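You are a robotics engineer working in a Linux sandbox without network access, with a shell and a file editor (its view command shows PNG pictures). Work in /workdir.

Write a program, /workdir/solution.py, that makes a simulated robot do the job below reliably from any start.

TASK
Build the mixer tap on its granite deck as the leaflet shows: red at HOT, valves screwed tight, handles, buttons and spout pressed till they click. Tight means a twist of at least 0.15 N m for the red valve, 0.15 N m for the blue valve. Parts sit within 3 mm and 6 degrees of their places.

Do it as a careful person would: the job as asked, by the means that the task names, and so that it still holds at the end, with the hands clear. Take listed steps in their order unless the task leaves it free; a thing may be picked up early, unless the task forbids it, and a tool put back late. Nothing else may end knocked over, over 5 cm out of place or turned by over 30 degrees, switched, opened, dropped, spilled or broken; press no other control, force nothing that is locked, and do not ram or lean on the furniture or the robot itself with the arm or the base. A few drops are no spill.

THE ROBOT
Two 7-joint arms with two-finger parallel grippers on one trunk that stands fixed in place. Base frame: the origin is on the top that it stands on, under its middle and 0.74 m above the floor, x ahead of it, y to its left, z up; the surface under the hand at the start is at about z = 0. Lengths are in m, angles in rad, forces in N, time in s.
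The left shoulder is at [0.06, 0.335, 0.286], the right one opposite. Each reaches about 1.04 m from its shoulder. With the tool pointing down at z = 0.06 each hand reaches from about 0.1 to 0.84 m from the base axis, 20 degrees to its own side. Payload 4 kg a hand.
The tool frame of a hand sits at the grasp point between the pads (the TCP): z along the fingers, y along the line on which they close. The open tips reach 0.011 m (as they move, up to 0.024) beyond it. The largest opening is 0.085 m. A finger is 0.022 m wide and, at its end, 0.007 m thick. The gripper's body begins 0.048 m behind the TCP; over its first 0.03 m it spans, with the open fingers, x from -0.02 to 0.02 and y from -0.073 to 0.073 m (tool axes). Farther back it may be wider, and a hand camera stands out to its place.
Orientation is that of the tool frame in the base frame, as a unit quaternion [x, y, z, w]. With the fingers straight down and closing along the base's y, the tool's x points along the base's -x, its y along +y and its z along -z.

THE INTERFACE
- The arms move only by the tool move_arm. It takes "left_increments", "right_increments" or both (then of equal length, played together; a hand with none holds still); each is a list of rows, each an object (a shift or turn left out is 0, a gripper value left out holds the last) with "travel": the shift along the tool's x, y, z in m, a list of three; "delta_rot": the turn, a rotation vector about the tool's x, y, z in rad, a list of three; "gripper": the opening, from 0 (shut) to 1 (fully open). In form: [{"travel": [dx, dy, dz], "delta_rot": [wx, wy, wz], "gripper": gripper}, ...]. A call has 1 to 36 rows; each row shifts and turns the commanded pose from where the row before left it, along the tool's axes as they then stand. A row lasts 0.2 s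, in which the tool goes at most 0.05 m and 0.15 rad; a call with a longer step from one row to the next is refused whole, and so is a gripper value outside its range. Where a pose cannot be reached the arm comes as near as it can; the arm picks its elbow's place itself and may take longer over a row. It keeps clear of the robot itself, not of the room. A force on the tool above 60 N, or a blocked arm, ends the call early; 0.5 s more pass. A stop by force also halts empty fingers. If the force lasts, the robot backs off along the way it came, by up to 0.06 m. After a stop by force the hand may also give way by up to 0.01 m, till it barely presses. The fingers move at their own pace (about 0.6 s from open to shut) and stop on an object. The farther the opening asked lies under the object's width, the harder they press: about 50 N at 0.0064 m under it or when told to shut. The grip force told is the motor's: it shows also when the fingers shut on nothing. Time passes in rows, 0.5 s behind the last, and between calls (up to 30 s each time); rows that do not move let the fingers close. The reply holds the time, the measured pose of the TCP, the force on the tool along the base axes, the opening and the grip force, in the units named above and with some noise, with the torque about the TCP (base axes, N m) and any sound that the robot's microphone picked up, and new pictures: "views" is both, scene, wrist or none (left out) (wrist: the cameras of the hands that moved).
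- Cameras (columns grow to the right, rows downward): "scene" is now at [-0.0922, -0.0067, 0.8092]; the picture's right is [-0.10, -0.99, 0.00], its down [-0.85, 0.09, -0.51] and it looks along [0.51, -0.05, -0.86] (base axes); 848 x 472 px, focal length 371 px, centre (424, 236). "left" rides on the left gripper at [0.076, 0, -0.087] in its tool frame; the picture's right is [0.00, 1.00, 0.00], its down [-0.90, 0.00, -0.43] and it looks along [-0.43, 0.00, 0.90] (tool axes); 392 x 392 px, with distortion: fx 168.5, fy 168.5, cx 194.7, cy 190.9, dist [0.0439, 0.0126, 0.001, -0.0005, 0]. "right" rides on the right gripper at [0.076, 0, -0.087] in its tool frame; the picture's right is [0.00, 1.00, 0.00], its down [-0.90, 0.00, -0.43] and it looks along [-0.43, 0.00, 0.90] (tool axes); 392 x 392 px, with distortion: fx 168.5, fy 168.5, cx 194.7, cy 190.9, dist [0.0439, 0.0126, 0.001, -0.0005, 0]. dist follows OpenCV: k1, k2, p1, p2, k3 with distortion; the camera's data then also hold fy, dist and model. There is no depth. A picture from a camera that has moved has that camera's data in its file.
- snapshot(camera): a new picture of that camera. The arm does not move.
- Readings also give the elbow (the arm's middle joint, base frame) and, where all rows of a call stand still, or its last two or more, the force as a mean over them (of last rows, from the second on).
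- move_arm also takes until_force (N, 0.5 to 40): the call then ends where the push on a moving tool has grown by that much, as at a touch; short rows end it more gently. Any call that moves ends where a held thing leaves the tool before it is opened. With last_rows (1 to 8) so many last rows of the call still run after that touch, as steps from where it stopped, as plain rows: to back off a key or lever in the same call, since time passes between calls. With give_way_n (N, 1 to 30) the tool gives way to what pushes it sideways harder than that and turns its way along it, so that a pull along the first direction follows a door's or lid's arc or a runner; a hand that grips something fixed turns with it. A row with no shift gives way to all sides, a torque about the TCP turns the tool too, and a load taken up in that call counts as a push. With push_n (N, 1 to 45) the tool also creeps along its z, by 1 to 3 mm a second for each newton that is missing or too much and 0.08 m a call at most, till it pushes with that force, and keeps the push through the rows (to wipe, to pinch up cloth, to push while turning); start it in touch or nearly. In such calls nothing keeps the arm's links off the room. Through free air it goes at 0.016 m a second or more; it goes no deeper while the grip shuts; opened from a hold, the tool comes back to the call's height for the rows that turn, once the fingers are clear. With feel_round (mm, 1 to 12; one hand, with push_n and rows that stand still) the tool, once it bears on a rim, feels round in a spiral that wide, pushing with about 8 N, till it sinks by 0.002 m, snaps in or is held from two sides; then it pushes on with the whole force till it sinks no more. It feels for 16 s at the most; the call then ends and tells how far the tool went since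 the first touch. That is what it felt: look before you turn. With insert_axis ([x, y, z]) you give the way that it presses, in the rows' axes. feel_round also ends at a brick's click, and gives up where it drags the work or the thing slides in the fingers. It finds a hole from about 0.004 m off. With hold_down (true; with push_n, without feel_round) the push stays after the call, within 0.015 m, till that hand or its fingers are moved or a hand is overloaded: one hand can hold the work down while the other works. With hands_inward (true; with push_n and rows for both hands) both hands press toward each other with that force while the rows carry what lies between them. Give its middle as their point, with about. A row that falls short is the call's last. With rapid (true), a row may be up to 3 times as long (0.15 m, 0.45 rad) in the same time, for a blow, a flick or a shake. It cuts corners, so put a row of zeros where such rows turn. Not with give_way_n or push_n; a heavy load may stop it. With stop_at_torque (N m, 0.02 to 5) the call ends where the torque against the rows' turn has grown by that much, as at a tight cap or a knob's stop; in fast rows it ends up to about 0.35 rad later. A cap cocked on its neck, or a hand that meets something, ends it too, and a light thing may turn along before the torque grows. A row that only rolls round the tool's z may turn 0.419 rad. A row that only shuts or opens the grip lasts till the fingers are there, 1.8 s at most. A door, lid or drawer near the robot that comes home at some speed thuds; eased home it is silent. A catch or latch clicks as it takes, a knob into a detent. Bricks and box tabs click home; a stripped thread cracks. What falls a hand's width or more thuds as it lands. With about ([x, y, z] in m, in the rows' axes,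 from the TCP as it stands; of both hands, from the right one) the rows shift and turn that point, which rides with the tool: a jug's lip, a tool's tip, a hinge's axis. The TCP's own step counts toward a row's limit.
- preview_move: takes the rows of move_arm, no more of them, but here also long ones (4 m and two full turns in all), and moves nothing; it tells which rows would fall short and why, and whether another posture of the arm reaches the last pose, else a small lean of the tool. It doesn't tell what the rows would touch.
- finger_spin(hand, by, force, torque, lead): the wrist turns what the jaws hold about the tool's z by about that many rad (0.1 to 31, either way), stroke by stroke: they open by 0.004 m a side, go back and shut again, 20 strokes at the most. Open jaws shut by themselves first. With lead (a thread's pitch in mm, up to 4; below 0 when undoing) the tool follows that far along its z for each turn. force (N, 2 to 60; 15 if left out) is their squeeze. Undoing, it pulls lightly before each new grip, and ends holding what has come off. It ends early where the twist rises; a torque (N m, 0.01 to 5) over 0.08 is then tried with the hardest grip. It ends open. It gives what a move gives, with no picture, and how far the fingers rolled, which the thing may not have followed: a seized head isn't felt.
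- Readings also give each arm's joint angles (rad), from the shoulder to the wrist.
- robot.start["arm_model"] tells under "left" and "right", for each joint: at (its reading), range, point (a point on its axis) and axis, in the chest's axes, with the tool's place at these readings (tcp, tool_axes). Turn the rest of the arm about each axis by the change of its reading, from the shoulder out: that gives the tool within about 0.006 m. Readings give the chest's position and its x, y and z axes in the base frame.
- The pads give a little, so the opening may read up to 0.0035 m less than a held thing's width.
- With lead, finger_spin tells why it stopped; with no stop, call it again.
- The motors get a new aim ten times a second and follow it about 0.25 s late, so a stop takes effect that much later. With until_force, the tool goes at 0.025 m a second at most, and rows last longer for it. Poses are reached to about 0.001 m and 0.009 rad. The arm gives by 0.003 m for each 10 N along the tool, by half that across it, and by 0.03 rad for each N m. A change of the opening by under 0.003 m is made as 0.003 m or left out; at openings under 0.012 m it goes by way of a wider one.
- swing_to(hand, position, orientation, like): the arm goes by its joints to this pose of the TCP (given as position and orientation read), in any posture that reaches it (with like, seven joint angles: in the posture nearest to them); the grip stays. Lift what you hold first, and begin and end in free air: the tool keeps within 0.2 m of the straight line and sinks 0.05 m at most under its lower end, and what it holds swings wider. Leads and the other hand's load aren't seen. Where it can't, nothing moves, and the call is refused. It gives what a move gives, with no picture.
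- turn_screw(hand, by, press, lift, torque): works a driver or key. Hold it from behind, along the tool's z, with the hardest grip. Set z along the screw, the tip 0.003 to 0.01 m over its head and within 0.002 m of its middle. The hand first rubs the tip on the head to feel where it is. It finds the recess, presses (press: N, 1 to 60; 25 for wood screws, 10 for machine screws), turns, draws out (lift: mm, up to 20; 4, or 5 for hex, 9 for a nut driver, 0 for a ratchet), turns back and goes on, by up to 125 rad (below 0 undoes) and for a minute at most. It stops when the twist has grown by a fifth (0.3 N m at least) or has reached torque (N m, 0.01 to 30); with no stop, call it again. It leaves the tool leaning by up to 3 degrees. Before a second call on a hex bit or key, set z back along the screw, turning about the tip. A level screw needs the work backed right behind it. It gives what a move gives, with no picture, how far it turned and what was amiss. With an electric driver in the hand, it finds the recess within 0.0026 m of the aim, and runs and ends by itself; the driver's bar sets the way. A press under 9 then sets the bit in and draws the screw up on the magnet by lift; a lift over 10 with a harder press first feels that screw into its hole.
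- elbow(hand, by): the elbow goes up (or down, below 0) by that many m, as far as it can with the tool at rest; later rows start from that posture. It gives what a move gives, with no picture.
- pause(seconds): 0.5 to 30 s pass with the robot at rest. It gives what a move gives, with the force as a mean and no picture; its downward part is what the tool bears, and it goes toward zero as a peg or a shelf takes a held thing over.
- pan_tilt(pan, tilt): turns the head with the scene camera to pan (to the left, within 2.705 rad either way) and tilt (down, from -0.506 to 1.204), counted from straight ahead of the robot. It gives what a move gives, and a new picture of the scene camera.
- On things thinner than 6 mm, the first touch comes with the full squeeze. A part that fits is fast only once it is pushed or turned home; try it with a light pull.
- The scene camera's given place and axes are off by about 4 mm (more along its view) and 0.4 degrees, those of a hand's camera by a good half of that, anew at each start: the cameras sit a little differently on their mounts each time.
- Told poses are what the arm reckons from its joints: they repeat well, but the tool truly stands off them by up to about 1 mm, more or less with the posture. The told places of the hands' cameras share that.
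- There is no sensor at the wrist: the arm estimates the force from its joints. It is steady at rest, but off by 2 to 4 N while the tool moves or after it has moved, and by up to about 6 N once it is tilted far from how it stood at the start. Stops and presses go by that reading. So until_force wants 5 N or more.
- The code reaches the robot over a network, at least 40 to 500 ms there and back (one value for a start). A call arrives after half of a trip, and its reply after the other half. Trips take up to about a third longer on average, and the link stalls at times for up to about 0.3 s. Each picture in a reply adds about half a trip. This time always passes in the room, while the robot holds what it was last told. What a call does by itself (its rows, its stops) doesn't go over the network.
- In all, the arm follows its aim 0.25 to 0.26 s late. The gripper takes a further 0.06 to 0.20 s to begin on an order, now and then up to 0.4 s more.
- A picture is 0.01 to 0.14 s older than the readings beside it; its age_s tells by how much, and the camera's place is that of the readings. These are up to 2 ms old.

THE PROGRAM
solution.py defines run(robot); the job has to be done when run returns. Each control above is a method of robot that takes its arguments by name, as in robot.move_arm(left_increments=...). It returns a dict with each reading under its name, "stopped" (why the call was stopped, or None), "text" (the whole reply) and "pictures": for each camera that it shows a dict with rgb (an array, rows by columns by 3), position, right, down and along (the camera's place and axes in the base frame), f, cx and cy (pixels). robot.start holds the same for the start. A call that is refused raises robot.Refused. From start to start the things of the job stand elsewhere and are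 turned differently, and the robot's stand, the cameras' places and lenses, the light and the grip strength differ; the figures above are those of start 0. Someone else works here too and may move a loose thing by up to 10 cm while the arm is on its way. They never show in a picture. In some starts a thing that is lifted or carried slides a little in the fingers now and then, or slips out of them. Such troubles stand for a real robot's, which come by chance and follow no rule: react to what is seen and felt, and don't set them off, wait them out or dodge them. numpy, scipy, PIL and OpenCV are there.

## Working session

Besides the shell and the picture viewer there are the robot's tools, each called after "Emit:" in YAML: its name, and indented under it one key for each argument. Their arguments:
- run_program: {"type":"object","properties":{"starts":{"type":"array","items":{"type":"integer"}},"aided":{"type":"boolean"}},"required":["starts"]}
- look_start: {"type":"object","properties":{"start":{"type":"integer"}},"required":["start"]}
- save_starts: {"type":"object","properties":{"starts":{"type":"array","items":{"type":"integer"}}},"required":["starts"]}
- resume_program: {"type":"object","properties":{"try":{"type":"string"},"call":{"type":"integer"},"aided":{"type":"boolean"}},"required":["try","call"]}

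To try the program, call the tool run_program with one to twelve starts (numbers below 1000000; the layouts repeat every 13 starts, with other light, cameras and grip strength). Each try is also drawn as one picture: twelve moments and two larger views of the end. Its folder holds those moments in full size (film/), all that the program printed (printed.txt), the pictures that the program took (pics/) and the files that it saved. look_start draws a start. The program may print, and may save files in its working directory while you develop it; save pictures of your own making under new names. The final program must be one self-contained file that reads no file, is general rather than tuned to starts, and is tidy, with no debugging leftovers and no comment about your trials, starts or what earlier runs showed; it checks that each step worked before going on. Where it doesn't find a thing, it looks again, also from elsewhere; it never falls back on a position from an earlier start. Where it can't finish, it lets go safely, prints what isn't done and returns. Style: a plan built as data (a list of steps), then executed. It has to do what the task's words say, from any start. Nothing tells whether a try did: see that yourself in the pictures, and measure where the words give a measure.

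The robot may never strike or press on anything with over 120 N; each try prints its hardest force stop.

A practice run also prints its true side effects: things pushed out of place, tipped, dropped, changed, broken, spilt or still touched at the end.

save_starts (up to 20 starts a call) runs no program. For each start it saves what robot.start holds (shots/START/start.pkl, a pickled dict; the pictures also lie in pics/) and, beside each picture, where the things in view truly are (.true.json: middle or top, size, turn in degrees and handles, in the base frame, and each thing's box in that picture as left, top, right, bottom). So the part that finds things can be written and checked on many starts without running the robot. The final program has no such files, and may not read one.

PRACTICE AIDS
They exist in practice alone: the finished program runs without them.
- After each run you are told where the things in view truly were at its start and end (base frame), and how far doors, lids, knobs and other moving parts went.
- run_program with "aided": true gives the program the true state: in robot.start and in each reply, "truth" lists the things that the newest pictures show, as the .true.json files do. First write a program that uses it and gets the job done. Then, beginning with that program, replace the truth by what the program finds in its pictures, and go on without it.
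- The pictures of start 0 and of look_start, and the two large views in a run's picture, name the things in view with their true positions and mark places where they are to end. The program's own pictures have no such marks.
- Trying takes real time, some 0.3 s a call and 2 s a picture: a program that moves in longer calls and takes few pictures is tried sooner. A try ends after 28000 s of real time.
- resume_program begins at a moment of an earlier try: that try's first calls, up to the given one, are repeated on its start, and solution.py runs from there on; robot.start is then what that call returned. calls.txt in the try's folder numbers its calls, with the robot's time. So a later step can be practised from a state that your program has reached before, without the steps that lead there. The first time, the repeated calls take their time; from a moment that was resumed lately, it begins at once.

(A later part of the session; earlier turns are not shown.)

```bash
cd /workdir; ls -la dev; cat dev/c1_vision.py
```

```text
total 136
drwxr-xr-x 2 agent agent  4096 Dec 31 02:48 .
drwxr-xr-x 9 agent agent  4096 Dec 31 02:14 ..
-rw-r--r-- 1 agent agent  4184 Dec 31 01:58 base.py
-rw-r--r-- 1 agent agent 16770 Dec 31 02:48 c1_vision.py
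-rw-r--r-- 1 agent agent  3157 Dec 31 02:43 c1b_scene.py
-rw-r--r-- 1 agent agent  2065 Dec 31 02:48 c2_parts.py
-rw-r--r-- 1 agent agent  5612 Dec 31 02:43 c3_hand.py
-rw-r--r-- 1 agent agent  3856 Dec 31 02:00 cal0.py
-rw-r--r-- 1 agent agent   330 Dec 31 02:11 e1.py
-rw-r--r-- 1 agent agent 10191 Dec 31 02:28 e2.py
-rw-r--r-- 1 agent agent   664 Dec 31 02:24 e3.py
-rw-r--r-- 1 agent agent  2118 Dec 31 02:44 e4.py
-rw-r--r-- 1 agent agent  1803 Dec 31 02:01 geo.py
-rw-r--r-- 1 agent agent  3532 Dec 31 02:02 geo2.py
-rw-r--r-- 1 agent agent  1440 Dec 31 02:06 geo3.py
-rw-r--r-- 1 agent agent   486 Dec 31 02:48 lib.py
-rwxr-xr-x 1 agent agent   208 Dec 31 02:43 mk.sh
-rw-r--r-- 1 agent agent   666 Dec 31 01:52 p1.py
-rw-r--r-- 1 agent agent  2723 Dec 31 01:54 p2.py
-rw-r--r-- 1 agent agent  1161 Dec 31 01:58 p3.py
-rw-r--r-- 1 agent agent  1595 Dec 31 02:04 p4.py
-rw-r--r-- 1 agent agent   772 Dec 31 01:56 show.py
-rw-r--r-- 1 agent agent  2456 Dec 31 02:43 spy.py
-rw-r--r-- 1 agent agent  1566 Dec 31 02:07 t_cal.py
-rw-r--r-- 1 agent agent  1357 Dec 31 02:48 t_find.py
-rw-r--r-- 1 agent agent  1327 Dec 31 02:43 t_scene.py
from dataclasses import dataclass

import cv2
import numpy as np
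from scipy.ndimage import gaussian_filter1d
from scipy.optimize import least_squares
from scipy.signal import fftconvolve
from scipy.spatial.transform import Rotation

# ----------------------------------------------------------------------------------------------
# Poses: 4 x 4 matrices, lengths in m
# ----------------------------------------------------------------------------------------------

UP = np.array([0.0, 0.0, 1.0])
DOWNWARD = np.diag([-1.0, 1.0, -1.0, 1.0])


def pose(position=(0, 0, 0), turn=(0, 0, 0)):
    matrix = np.eye(4)
    matrix[:3, :3] = Rotation.from_rotvec(turn).as_matrix()
    matrix[:3, 3] = position
    return matrix


def upright(position, yaw=0.0):
    return pose(position, yaw * UP)


def tool_down(position, yaw):
    """The tool with its fingers down and its camera looking along the heading `yaw`."""
    return upright(position, yaw) @ DOWNWARD


def shifted(frame, shift):
    return pose(shift) @ frame


def raised_to(frame, z):
    return shifted(frame, (z - frame[2, 3]) * UP)


def carry(frame, points):
    return np.asarray(points) @ frame[:3, :3].T + frame[:3, 3]


def turn_of(frame):
    return Rotation.from_matrix(frame[:3, :3]).as_rotvec()


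def yaw_of(frame):
    return np.arctan2(-frame[0, 1], frame[1, 1])


def wrap(angle, period=2 * np.pi):
    return (angle + period / 2) % period - period / 2


def heading(angle):
    return np.stack([np.cos(angle), np.sin(angle), 0 * angle], -1)


def unit(vectors):
    return vectors / np.maximum(norm(vectors, axis=-1, keepdims=True), 1e-12)


inverse = np.linalg.inv
norm = np.linalg.norm

# ----------------------------------------------------------------------------------------------
# Pictures
# ----------------------------------------------------------------------------------------------

GREY = np.array([1, 1, 1]) / 3
BRASS = np.array([0.45, 0.25, -0.8])
RED = np.array([1.0, -1.0, 0.0])
BLUE = np.array([-1.0, 0.0, 1.0])
CLEAR_BELOW = 0.12  # the gripper hides what lies farther under the optical axis of a hand's camera


def camera_frame(picture):
    frame = pose(picture["position"])
    axes = np.stack([picture["right"], picture["down"], picture["along"]], 1)
    frame[:3, :3] = Rotation.from_matrix(axes).as_matrix()
    return frame


class View:
    """A picture, the pose of its camera and, for a hand's camera, that of the tool."""

    def __init__(self, picture, frame, tool=None):
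        self.picture, self.frame, self.tool = picture, frame, tool
        self.eye = frame[:3, 3]
        self.rgb = np.asarray(picture["rgb"], np.float32)

    def with_mount(self, mount):
        return View(self.picture, self.tool @ mount, self.tool)

    def moved(self, change):
        return View(self.picture, change @ self.frame, change @ self.tool)

    def project(self, points):
        lens = self.picture
        local = (points - self.eye) @ self.frame[:3, :3]
        depth = np.maximum(local[..., 2], 1e-3)
        x, y = local[..., 0] / depth, local[..., 1] / depth
        k1, k2, p1, p2, k3 = lens.get("dist", np.zeros(5))
        r2 = np.minimum(x * x + y * y, 4.0)
        gain = 1 + r2 * (k1 + r2 * (k2 + r2 * k3))
        across = x * gain + 2 * p1 * x * y + p2 * (r2 + 2 * x * x)
        down = y * gain + p1 * (r2 + 2 * y * y) + 2 * p2 * x * y
        return np.stack([lens["f"] * across + lens["cx"], lens.get("fy", lens["f"]) * down + lens["cy"]], -1)

    def sample(self, points, clear_below=CLEAR_BELOW):
        """The colours at a 2-d array of points, and whether each point is in sight."""
        pixels = self.project(points).astype(np.float32)
        column, row = pixels[..., 0], pixels[..., 1]
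        rows, columns = self.rgb.shape[:2]
        if self.tool is not None:
            rows = min(rows, self.picture["cy"] + clear_below * self.picture["f"])
        seen = (column > 2) & (column < columns - 3) & (row > 2) & (row < rows - 3)
        return cv2.remap(self.rgb, column, row, cv2.INTER_CUBIC, borderMode=cv2.BORDER_REPLICATE), seen


def grid(frame, half_x, half_y, step):
    """Points on the x-y plane of a frame; rows run along x."""
    xs, ys = (step * np.arange(-round(half / step), round(half / step) + 1) for half in (half_x, half_y))
    x, y = np.meshgrid(xs, ys, indexing="ij")
    return carry(frame, np.stack([x, y, 0 * x], -1))


def blur(image, sigma):
    return cv2.GaussianBlur(image, (0, 0), sigma)


# ----------------------------------------------------------------------------------------------
# Fitting a shape's edges to pictures
# ----------------------------------------------------------------------------------------------

@dataclass
class Edge:
    """Points of an edge in the part's frame and the way across it.

    Where a wall of height `wall` hangs under the edge and faces the camera, the wall's foot is what is seen.
    `tint` is the mix of colours that rises across the edge; without it any change of colour counts.
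    """
    points: np.ndarray
    across: np.ndarray
    tint: np.ndarray = None
    wall: float = 0.0

    def seen_from(self, eye):
        """The points, the way across, and the normals of the planes of sight through the edge."""
        facing = np.sum(self.across * (eye - self.points), 1) > 0
        points = self.points - np.outer(facing, self.wall * UP)
        normals = np.cross(np.cross(self.across, UP), points - eye)
        return points, self.across, normals / np.sum(normals * self.across, 1)[:, None]


@dataclass
class Tube:
    """Points on the middle line of a tube; its two outlines are what is seen."""
    points: np.ndarray
    radius: float
    tint = None

    def seen_from(self, eye):
        along = unit(np.gradient(self.points, axis=0))
        side = np.cross(along, eye - self.points)
        lift = self.radius / norm(side, axis=1, keepdims=True)
        side = unit(side)
        toward = np.cross(side, along)
        across = np.vstack([toward * lift + sign * side * np.sqrt(np.maximum(1 - lift ** 2, 0)) for sign in (1, -1)])
        return np.vstack([self.points] * 2) + self.radius * across, across, across


def circle(radius, z=0.0, tint=None, wall=0.0, y=0.0):
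    across = heading(np.linspace(0, 2 * np.pi, 48, endpoint=False))
    return Edge(across * radius + (0, y, z), across, tint, wall)


def measure_edge(view, frame, edge, reach, clear_below):
    """How far the strongest change in the picture lies across an edge of a part at `frame`.

    Gives those gaps, how they follow a small move of the frame, and the number of points in sight.
    """
    points, across, normals = edge.seen_from(carry(inverse(frame), view.eye))
    step = 1e-4
    offsets = step * np.arange(-round(reach / step) - 6, round(reach / step) + 7)
    colours, seen = view.sample(carry(frame, points[:, None] + across[:, None] * offsets[:, None]), clear_below)
    slope = gaussian_filter1d(colours, 3, axis=1, order=1, mode="nearest")[:, 6:-6] * 10
    strength = norm(slope, axis=2) / np.sqrt(3) if edge.tint is None else np.maximum(slope @ edge.tint, 0)
    best, seen = strength.argmax(1), seen.all(1)
    found = seen & (best > 0) & (best < strength.shape[1] - 1) & (strength.max(1) > 2.0)
    return offsets[6:-6][best[found]], np.hstack([normals, np.cross(points, normals)])[found], seen.sum()


@dataclass
class Fit:
    frame: np.ndarray
    support: float  # share of the edges' points in sight that lie on an edge in the pictures
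    sigma: np.ndarray


def fit_edges(views, frame, edges, spread, reaches=(0.002, 0.0012, 0.0008), clear_below=CLEAR_BELOW):
    """Move `frame` so that the edges lie on those in the views.

    `spread` is how far off it may be: x, y, z and the turns about them, in its own axes.
    """
    spread = np.maximum(np.asarray(spread, float), 1e-7)
    spread = np.concatenate([spread, np.full(len(edges), 2e-4)])  # blur makes each edge seem to swell
    state = np.zeros(len(spread))
    for reach in reaches:
        for _ in range(2):
            current = frame @ pose(state[:3], state[3:6])
            slopes, gaps, total = [np.zeros((0, len(spread)))], [np.zeros(0)], 0
            for view in views:
                for index, edge in enumerate(edges):
                    gap, slope, in_sight = measure_edge(view, current, edge, reach, clear_below)
                    total += in_sight
                    swell = np.zeros((len(gap), len(edges)))
                    swell[:, index] = 1
                    slopes.append(np.hstack([slope, swell]))
                    gaps.append(gap - state[6 + index])
            slope, gap = np.vstack(slopes), np.concatenate(gaps)
            change = np.zeros(len(spread))
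            for scale in (reach, reach / 2, 3e-4, 2.5e-4, 2.5e-4):
                weight = 1 / (1 + ((gap - slope @ change) / scale) ** 2) / 6e-4 ** 2
                normal = slope.T @ (slope * weight[:, None]) + np.diag(spread ** -2)
                change = np.linalg.solve(normal, slope.T @ (gap * weight) - state / spread ** 2)
            state += change
    support = np.sum(abs(gap - slope @ change) < 4e-4) / max(total, 30)
    return Fit(frame @ pose(state[:3], state[3:6]), support, np.sqrt(np.diag(inverse(normal)))[:6])


def ring_scores(views, frame, half, edges, step=0.00075):
    """Places on the x-y plane of `frame`, and how well level edges fit the views there (up to 1)."""
    scores = 0
    for edge in edges:
        points = grid(shifted(frame, edge.points[0, 2] * UP), *half, step)
        fields, sights = zip(*(edge_field(view, points, edge.tint) for view in views))
        field = np.sum(fields, 0) / np.maximum(np.sum(sights, 0), min(len(views), 1.5))
        cells = np.round(edge.points[:, :2] / step).astype(int)
        size = abs(cells).max()
        kernel = np.zeros((2 * size + 1, 2 * size + 1), complex)
        np.add.at(kernel, tuple((size - cells).T), (edge.across @ (1, -1j, 0)) ** (2 if edge.tint is None else 1))
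        scores = scores + fftconvolve(field, kernel, "same").real / len(cells) / len(edges)
    return grid(frame, *half, step), scores


def edge_field(view, points, tint):
    """The way across the edges at a grid of points, as complex numbers that are long where an edge is clear."""
    colours, seen = view.sample(points)
    shades = blur(np.sqrt(np.maximum(colours, 0)), 0.8)
    if tint is None:
        slope = np.gradient(shades, axis=0) + 1j * np.gradient(shades, axis=1)
        return seen * np.mean(slope ** 2, 2) / (np.mean(abs(slope) ** 2, 2) + 0.1 ** 2), seen
    slope = np.gradient(shades @ tint, axis=0) + 1j * np.gradient(shades @ tint, axis=1)
    return seen * slope / np.hypot(abs(slope), 0.15), seen


def peaks(points, scores, count, apart=0.012):
    """The best places, each with its score."""
    scores = scores.copy()
    for _ in range(count):
        best = np.unravel_index(scores.argmax(), scores.shape)
        yield points[best], scores[best]
        scores[norm(points - points[best], axis=-1) < apart] = -1


# ----------------------------------------------------------------------------------------------
# The deck. Its frame lies on the granite under the middle stub: x to the labels, y to COLD.
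# ----------------------------------------------------------------------------------------------

DECK_TOP = 0.073
DECK_HALF = (0.08, 0.14)
SOCKETS = {"hot": -0.09, "middle": 0.0, "cold": 0.09}
GRAIN_STEP = 0.0006


def grain(view, deck):
    """The granite's speckle as a view shows it, from above; NaN where it is out of sight."""
    colours, seen = view.sample(grid(deck, *DECK_HALF, GRAIN_STEP))
    grey = np.log(np.maximum(colours.mean(2), 0) + 10)
    return np.where(seen, blur(grey, 1.2) - blur(grey, 5), np.nan).astype(np.float32)


def match_grain(first, second, reach, half=16, stride=18):
    """Pairs of points in the deck's frame at which two speckle pictures are alike."""
    pairs = []
    searched = np.pad(np.nan_to_num(second), reach)
    for row in range(half, first.shape[0] - half, stride):
        for column in range(half, first.shape[1] - half, stride):
            window = np.s_[row - half:row + half + 1, column - half:column + half + 1]
            if np.isnan(first[window]).any() or np.isnan(second[window]).any():
                continue
            around = searched[row - half:row + half + 2 * reach + 1, column - half:column + half + 2 * reach + 1]
            score = cv2.matchTemplate(around, first[window], cv2.TM_CCOEFF_NORMED)
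            i, j = np.unravel_index(score.argmax(), score.shape)
            if score[i, j] > 0.7 and 0 < i < 2 * reach and 0 < j < 2 * reach:
                shift = (i - reach + vertex(*score[i - 1:i + 2, j]), j - reach + vertex(*score[i, j - 1:j + 2]))
                pairs.append([(row, column, 0), (row + shift[0], column + shift[1], 0)])
    middle = (first.shape[0] // 2, first.shape[1] // 2, 0)
    pairs = (np.reshape(pairs, (-1, 2, 3)) - middle) * GRAIN_STEP
    return pairs[:, 0], pairs[:, 1]


def vertex(before, peak, after):
    return 0.5 * (before - after) / min(before - 2 * peak + after, -1e-9)


def on_level(eye, rays, z):
    return eye + rays * ((z - eye[2]) / rays[:, 2])[:, None]


def calibrate(views, mount, deck):
    """The camera's pose on the tool, and the deck's height, at which all views of the granite agree."""
    state = np.zeros(7)
    for reach in (16, 4, 3):
        level = shifted(deck, state[6] * UP)
        views = [view.with_mount(mount @ pose(state[:3], state[3:6])) for view in views]
        grains = [grain(view, level) for view in views]
        pairs = []
        for i, first in enumerate(views):
            for j, second in enumerate(views[:i]):
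                here, there = match_grain(grains[i], grains[j], reach, stride=24)
                pairs.append([(view.tool, carry(inverse(view.frame) @ level, points))
                              for view, points in ((first, here), (second, there))])

        def misses(trial):
            camera = mount @ pose(trial[:3], trial[3:6])

            def hits(tool, rays):
                frame = tool @ camera
                return on_level(frame[:3, 3], rays @ frame[:3, :3].T, deck[2, 3] + trial[6])[:, :2]

            return np.concatenate([(hits(*a) - hits(*b)).ravel() for a, b in pairs] + [trial * 0.02]) * 1000

        state = least_squares(misses, state, loss="soft_l1", f_scale=0.2, x_scale=1e-3).x
    left = abs(misses(state))
    if len(left) < 300 or np.median(left) > 0.4:
        return None
    return mount @ pose(state[:3], state[3:6]), shifted(deck, state[6] * UP)


def register(view, deck, speckle):
    """Where the deck stands in a view, from a guess within some mm; None if the speckle doesn't match."""
    for reach in (10, 3):
        known, seen = match_grain(speckle, grain(view, deck), reach)
        if len(known) < 8:
            return None
        eye = carry(inverse(deck), view.eye)

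        def misses(trial):
            hits = on_level(eye, seen - eye, trial[2])
            return (carry(upright(trial[:3], trial[3]), known) - hits)[:, :2].ravel() * 1000

        start = np.append(np.median(seen - known, 0), 0)
        state = least_squares(misses, start, loss="cauchy", f_scale=0.25, x_scale=1e-3).x
        if np.sum(norm(misses(state).reshape(-1, 2), axis=1) < 0.6) < max(8, len(known) / 2):
            return None
        deck = deck @ upright(state[:3], state[3])
    return deck


def mosaic(views, deck):
    layers = np.ma.masked_invalid([grain(view, deck) for view in views])
    return np.ma.median(layers, axis=0).filled(np.nan).astype(np.float32)


def socket_edges():
    sizes = [(0.0145, 0.0265, y) if y else (0.0125, 0.0495, y) for y in SOCKETS.values()]
    return [circle(radius, height, -BRASS, height, y) for radius, height, y in sizes]


def find_sockets(views, deck):
    """The deck's frame from the mouths of its outer sockets, looked for near where they should be."""
    mouths = []
    for y in (SOCKETS["hot"], SOCKETS["cold"]):
        rims = [circle(0.0145, 0.0265, -BRASS), circle(0.009, 0.0265, BRASS)]
        points, scores = ring_scores(views, deck @ pose((0, y, 0)), (0.045, 0.045), rims)
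        mouths.append(next(peaks(points, scores, 1))[0])
    x, y, _ = mouths[1] - mouths[0]
    return upright(np.mean(mouths, 0), np.arctan2(-x, y))


def map_deck(views, deck):
    """The deck's frame, set on its brass sockets, and the granite's speckle in that frame."""
    deck = find_sockets(views, deck)
    speckle = mosaic(views, deck)
    found = [(view, register(view, deck, speckle)) for view in views]
    views = [view.moved(deck @ inverse(seen)) for view, seen in found if seen is not None]
    fit = fit_edges(views, deck, socket_edges(), (0.003, 0.003, 0, 0, 0, 0.03), (0.003, 0.002, 0.0012))
    return fit, mosaic(views, fit.frame)
```

```bash
cd /workdir; cat dev/c2_parts.py dev/c1b_scene.py dev/c3_hand.py
```

```text
# ----------------------------------------------------------------------------------------------
# The parts. A part's frame lies in the middle of its foot, with z up.
# ----------------------------------------------------------------------------------------------

MAT_TOP = 0.009


@dataclass
class Kind:
    name: str
    height: float
    radius: float
    stored: float  # height of its foot as it is laid out
    edges: list
    width: float  # between the fingers
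    tips: float  # height of the fingertips over its foot
    grip_yaws: tuple = None  # the hand's headings on it; any for a round part
    symmetry: float = None  # the turn after which it looks the same; any for a round part


def plate_edges():
    return [circle(0.015 if y else 0.0131, 0.01, y=y) for y in sorted(SOCKETS.values(), key=abs)]


def valve(name, tint):
    return Kind(name, 0.056, 0.014, 0.012, [circle(0.0107, 0.028, -tint)], 0.028, 0.015)


def button(name, tint):
    return Kind(name, 0.015, 0.011, 0.0108, [circle(0.0105, 0.014, -tint)], 0.022, 0.0085)


PLATE = Kind("cover plate", 0.01, 0.028, 0.017, plate_edges(), 0.056, 0.001, (np.pi / 2, -np.pi / 2), np.pi)
RED_VALVE, BLUE_VALVE = valve("red valve", RED), valve("blue valve", BLUE)
ROSETTE = Kind("flat rosette", 0.01, 0.026, MAT_TOP, [circle(0.0153, 0.01), circle(0.0235, 0.01)], 0.052, 0.0015)
SHROUD = Kind("bell shroud", 0.03, 0.0205, MAT_TOP, [circle(0.0045, 0.03), circle(0.0145, 0.03)], 0.041, 0.002)
SLEEVE = Kind("spline sleeve", 0.016, 0.0075, MAT_TOP, [circle(0.004, 0.016), circle(0.0075, 0.016)], 0.015, 0.003)
HANDLE = Kind("cross handle", 0.033, 0.029, MAT_TOP, [circle(0.006, 0.033), circle(0.0133, 0.033)], 0.033, 0.012,
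              tuple(np.radians([45, 135, 225, 315])), np.pi / 2)
RED_BUTTON, BLUE_BUTTON = button("red button", RED), button("blue button", BLUE)
COLLAR = Kind("tall spout collar", 0.03, 0.021, MAT_TOP, [circle(0.0132, 0.03), circle(0.0197, 0.03)], 0.0394, 0.012)
BUSH = Kind("spout bush", 0.01, 0.018, MAT_TOP, [circle(0.0134, 0.01), circle(0.018, 0.01)], 0.036, 0.0015)


# ----------------------------------------------------------------------------------------------
# The deck and the mats in the head's picture
# ----------------------------------------------------------------------------------------------

BENCH = pose((0.45, 0, 0))
BENCH_HALF = (0.5, 0.75)
BENCH_STEP = 0.003
MAT_HALF = (0.15, 0.10)


def ramp(values, low, high):
    return np.clip((values - low) / (high - low), 0, 1).astype(np.float32)


def from_above(view, z):
    points = grid(raised_to(BENCH, z), *BENCH_HALF, BENCH_STEP)
    colours, seen = view.sample(points)
    return points, np.maximum(colours, 0) + 5, seen


def box_mean(layer, yaw, middle, half):
    """For each place of a frame turned by `yaw`: the layer's mean over a box given in that frame."""
    size = norm(middle) + norm(half)
    local = grid(upright((0, 0, 0), -yaw), size, size, BENCH_STEP)[..., :2] - middle
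    box = (abs(local) <= half).all(2).astype(np.float32)
    return cv2.filter2D(layer, -1, box / box.sum(), borderType=cv2.BORDER_CONSTANT)


def best_frame(points, yaws, scores):
    turn, row, column = np.unravel_index(np.argmax(scores), np.shape(scores))
    return upright(points[row, column], yaws[turn]), scores[turn][row, column]


def find_deck(view):
    """Speckled grey stone with a red and a blue label along one side; None if there is none."""
    points, colours, seen = from_above(view, DECK_TOP)
    grey = colours.mean(2)
    shade = colours / grey[..., None]
    rough = blur(abs(np.log(grey) - blur(np.log(grey), 1.5)), 1.5)
    stone = seen * ramp(rough, 0.03, 0.07) * ramp(blur(shade[..., 0] - shade[..., 2], 1.5), 0.35, 0.2)
    red, blue = seen * ramp(shade @ RED, 0.25, 0.6), seen * ramp(shade @ BLUE, 0.2, 0.5)
    yaws = np.radians(np.arange(0, 360, 3))
    scores = [box_mean(stone, yaw, (0, 0), DECK_HALF)
              * np.sqrt(np.maximum(box_mean(red, yaw, (0.066, SOCKETS["hot"]), (0.009, 0.022))
                                   * box_mean(blue, yaw, (0.066, SOCKETS["cold"]), (0.009, 0.022)), 0))
              for yaw in yaws]
    deck, score = best_frame(points, yaws, scores)
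    return deck if score > 0.12 else None


def find_mats(view, deck):
    """The dark brown mats on the COLD and the HOT side of the deck; None unless both are seen."""
    points, colours, seen = from_above(view, MAT_TOP)
    grey = colours.mean(2)
    warm = (colours[..., 0] - colours[..., 2]) / grey
    local = carry(inverse(deck), points)
    near = seen & (abs(local[..., 0]) < 0.2) & (abs(local[..., 1]) < 0.45)
    wood = np.percentile(grey[near], 75)
    brown = seen * ramp(grey / wood, 0.9, 0.7) * ramp(blur(warm, 1) / np.percentile(warm[near], 75), 0.15, 0.4)
    yaws = yaw_of(deck) + np.radians(np.arange(-90, 90, 3))
    scores = np.array([box_mean(brown, yaw, (0, 0), MAT_HALF) - box_mean(brown, yaw, (0, 0), np.add(MAT_HALF, 0.03))
                       for yaw in yaws])
    sides = [(local[..., 1] * sign > 0.1) & (norm(local, axis=2) < 0.55) for sign in (1, -1)]
    found = [best_frame(points, yaws, scores * side) for side in sides]
    return [mat for mat, _ in found] if min(score for _, score in found) > 0.08 else None


# ----------------------------------------------------------------------------------------------
# A hand
# ----------------------------------------------------------------------------------------------

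FULL_WIDTH = 0.085
TOOL_LENGTH = 0.31  # from the wrist to the TCP
REACH = (0.255, 0.705)  # from the shoulder to the wrist, with the elbow clear of its stops
ROLL_RANGE = 2.65  # how far the hand may roll either way from looking at its own shoulder
LEANS = sorted(np.arange(-0.8, 0.81, 0.02), key=abs)
PARK_POSTURE = [-0.5, 0.25, 0.0, 1.35, 0.0, 1.55, 1.57]


def tip_depth(width):
    """How far the fingertips reach beyond the TCP at an opening."""
    return np.sqrt(0.05715 ** 2 - (width / 2 - 0.0049) ** 2) - 0.0317


def rows_between(start, goal, step, turn=0.14):
    change = inverse(start) @ goal
    shift, spin = change[:3, 3], turn_of(change)
    count = int(np.ceil(max(norm(shift) / step, norm(spin) / turn, 1) - 1e-6))
    return [{"travel": (shift @ pose(turn=spin * i / count)[:3, :3] / count).tolist(),
             "delta_rot": (spin / count).tolist()} for i in range(count)]


class Hand:
    """An arm: its last readings, the pose that it was last sent to (`aim`) and its camera."""

    def __init__(self, robot, side):
        self.robot, self.side = robot, side
        self.sign = 1 if side == "left" else -1
        self.shoulder = np.add(robot.start["chest position"], robot.start["arm_model"][side]["point"][1])
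        self.read(robot.start)
        self.aim = self.tool
        self.mount = inverse(self.tool) @ camera_frame(robot.start["pictures"][side])

    def read(self, reply):
        self.tool = pose(reply[f"{self.side}_position"], Rotation.from_quat(reply[f"{self.side}_orientation"]).as_rotvec())
        self.width = reply[f"{self.side}_grip_width"]
        self.force = np.array(reply[f"{self.side}_ft_force"])
        self.reply = reply

    def control(self, name, **arguments):
        """Run one of the robot's own controls, after which the aim is wherever the tool stands."""
        self.read(getattr(self.robot, name)(hand=self.side, **arguments))
        self.aim = self.tool
        return self.reply

    def play(self, rows, views="none", **options):
        while rows:
            batch, rows = rows[:36], rows[36:]
            self.read(self.robot.move_arm(**{f"{self.side}_increments": batch},
                                          views="none" if rows else views, **options))
            if self.reply["stopped"]:
                break
        if self.reply["stopped"] or "push_n" in options:
            self.aim = self.tool
        return self.reply

    def move(self, *goals, width=None, step=0.045, still=0, **options):
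        rows = []
        for goal in goals:
            if not np.allclose(goal, self.aim):
                rows += rows_between(self.aim, goal, step)
            self.aim = goal
        rows += [{"travel": [0, 0, 0]} for _ in range(still if rows else max(still, 1))]
        if width is not None:
            rows[0]["gripper"] = float(np.clip(width / FULL_WIDTH, 0, 1))
        return self.play(rows, **options)

    def grip(self, width, **options):
        return self.play([{"gripper": float(np.clip(width / FULL_WIDTH, 0, 1))}], **options)

    def steer(self, goal, **options):
        """Go a short way to `goal`, making up for how far the tool stands off its aim."""
        return self.move(shifted(goal, self.aim[:3, 3] - self.tool[:3, 3]), **options)

    def view(self):
        return View(self.reply["pictures"][self.side], self.tool @ self.mount, self.tool)

    def look(self, *goals, **options):
        self.move(*goals, still=1, views="wrist", **options)
        return self.view()

    def roll(self, tool):
        """How far the hand is rolled from looking at its own shoulder."""
        x, y, _ = self.shoulder - carry(tool, (0, 0, -TOOL_LENGTH))
        return wrap(yaw_of(tool) - np.arctan2(y, x))

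    def present_roll(self):
        by_joint = -self.sign * self.reply[f"{self.side}_joint angles"][6]
        return by_joint + wrap(self.roll(self.aim) - by_joint)

    def reaches(self, tool):
        return REACH[0] <= norm(carry(tool, (0, 0, -TOOL_LENGTH)) - self.shoulder) <= REACH[1]

    def in_reach(self, tool):
        """The pose, leant to or from the shoulder as far as the arm needs to reach it."""
        toward = np.cross(UP, self.shoulder - tool[:3, 3])
        leant = (pose(tool[:3, 3], lean * toward / norm(toward)) @ shifted(tool, -tool[:3, 3]) for lean in LEANS)
        return next(filter(self.reaches, leant), tool)

    def route(self, goal, height=0.0):
        """Up to `height`, across and down to `goal`, with the hand rolling the way that its wrist allows."""
        first, last = (raised_to(end, max(end[2, 3], height)) for end in (self.aim, goal))
        way = [first]
        rolls = self.present_roll(), self.roll(goal)
        if abs(rolls[1] - rolls[0]) > 1 or norm((last - first)[:3, 3]) > 0.1:
            middle = (first[:3, 3] + last[:3, 3]) / 2
            x, y, _ = self.shoulder - middle
            way.append(tool_down(middle, np.arctan2(y, x) + np.mean(rolls)))
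        return [self.in_reach(point) for point in way + [last]] + [goal]

    def park(self):
        rest = tool_down((0.42, 0.54 * self.sign, 0.40), self.sign * (np.pi / 2 + 0.5))
        self.move(self.in_reach(raised_to(self.aim, max(self.aim[2, 3], 0.38))))
        self.control("swing_to", position=rest[:3, 3].tolist(),
                     orientation=Rotation.from_matrix(rest[:3, :3]).as_quat().tolist(),
                     like=PARK_POSTURE)
        self.aim = rest
```

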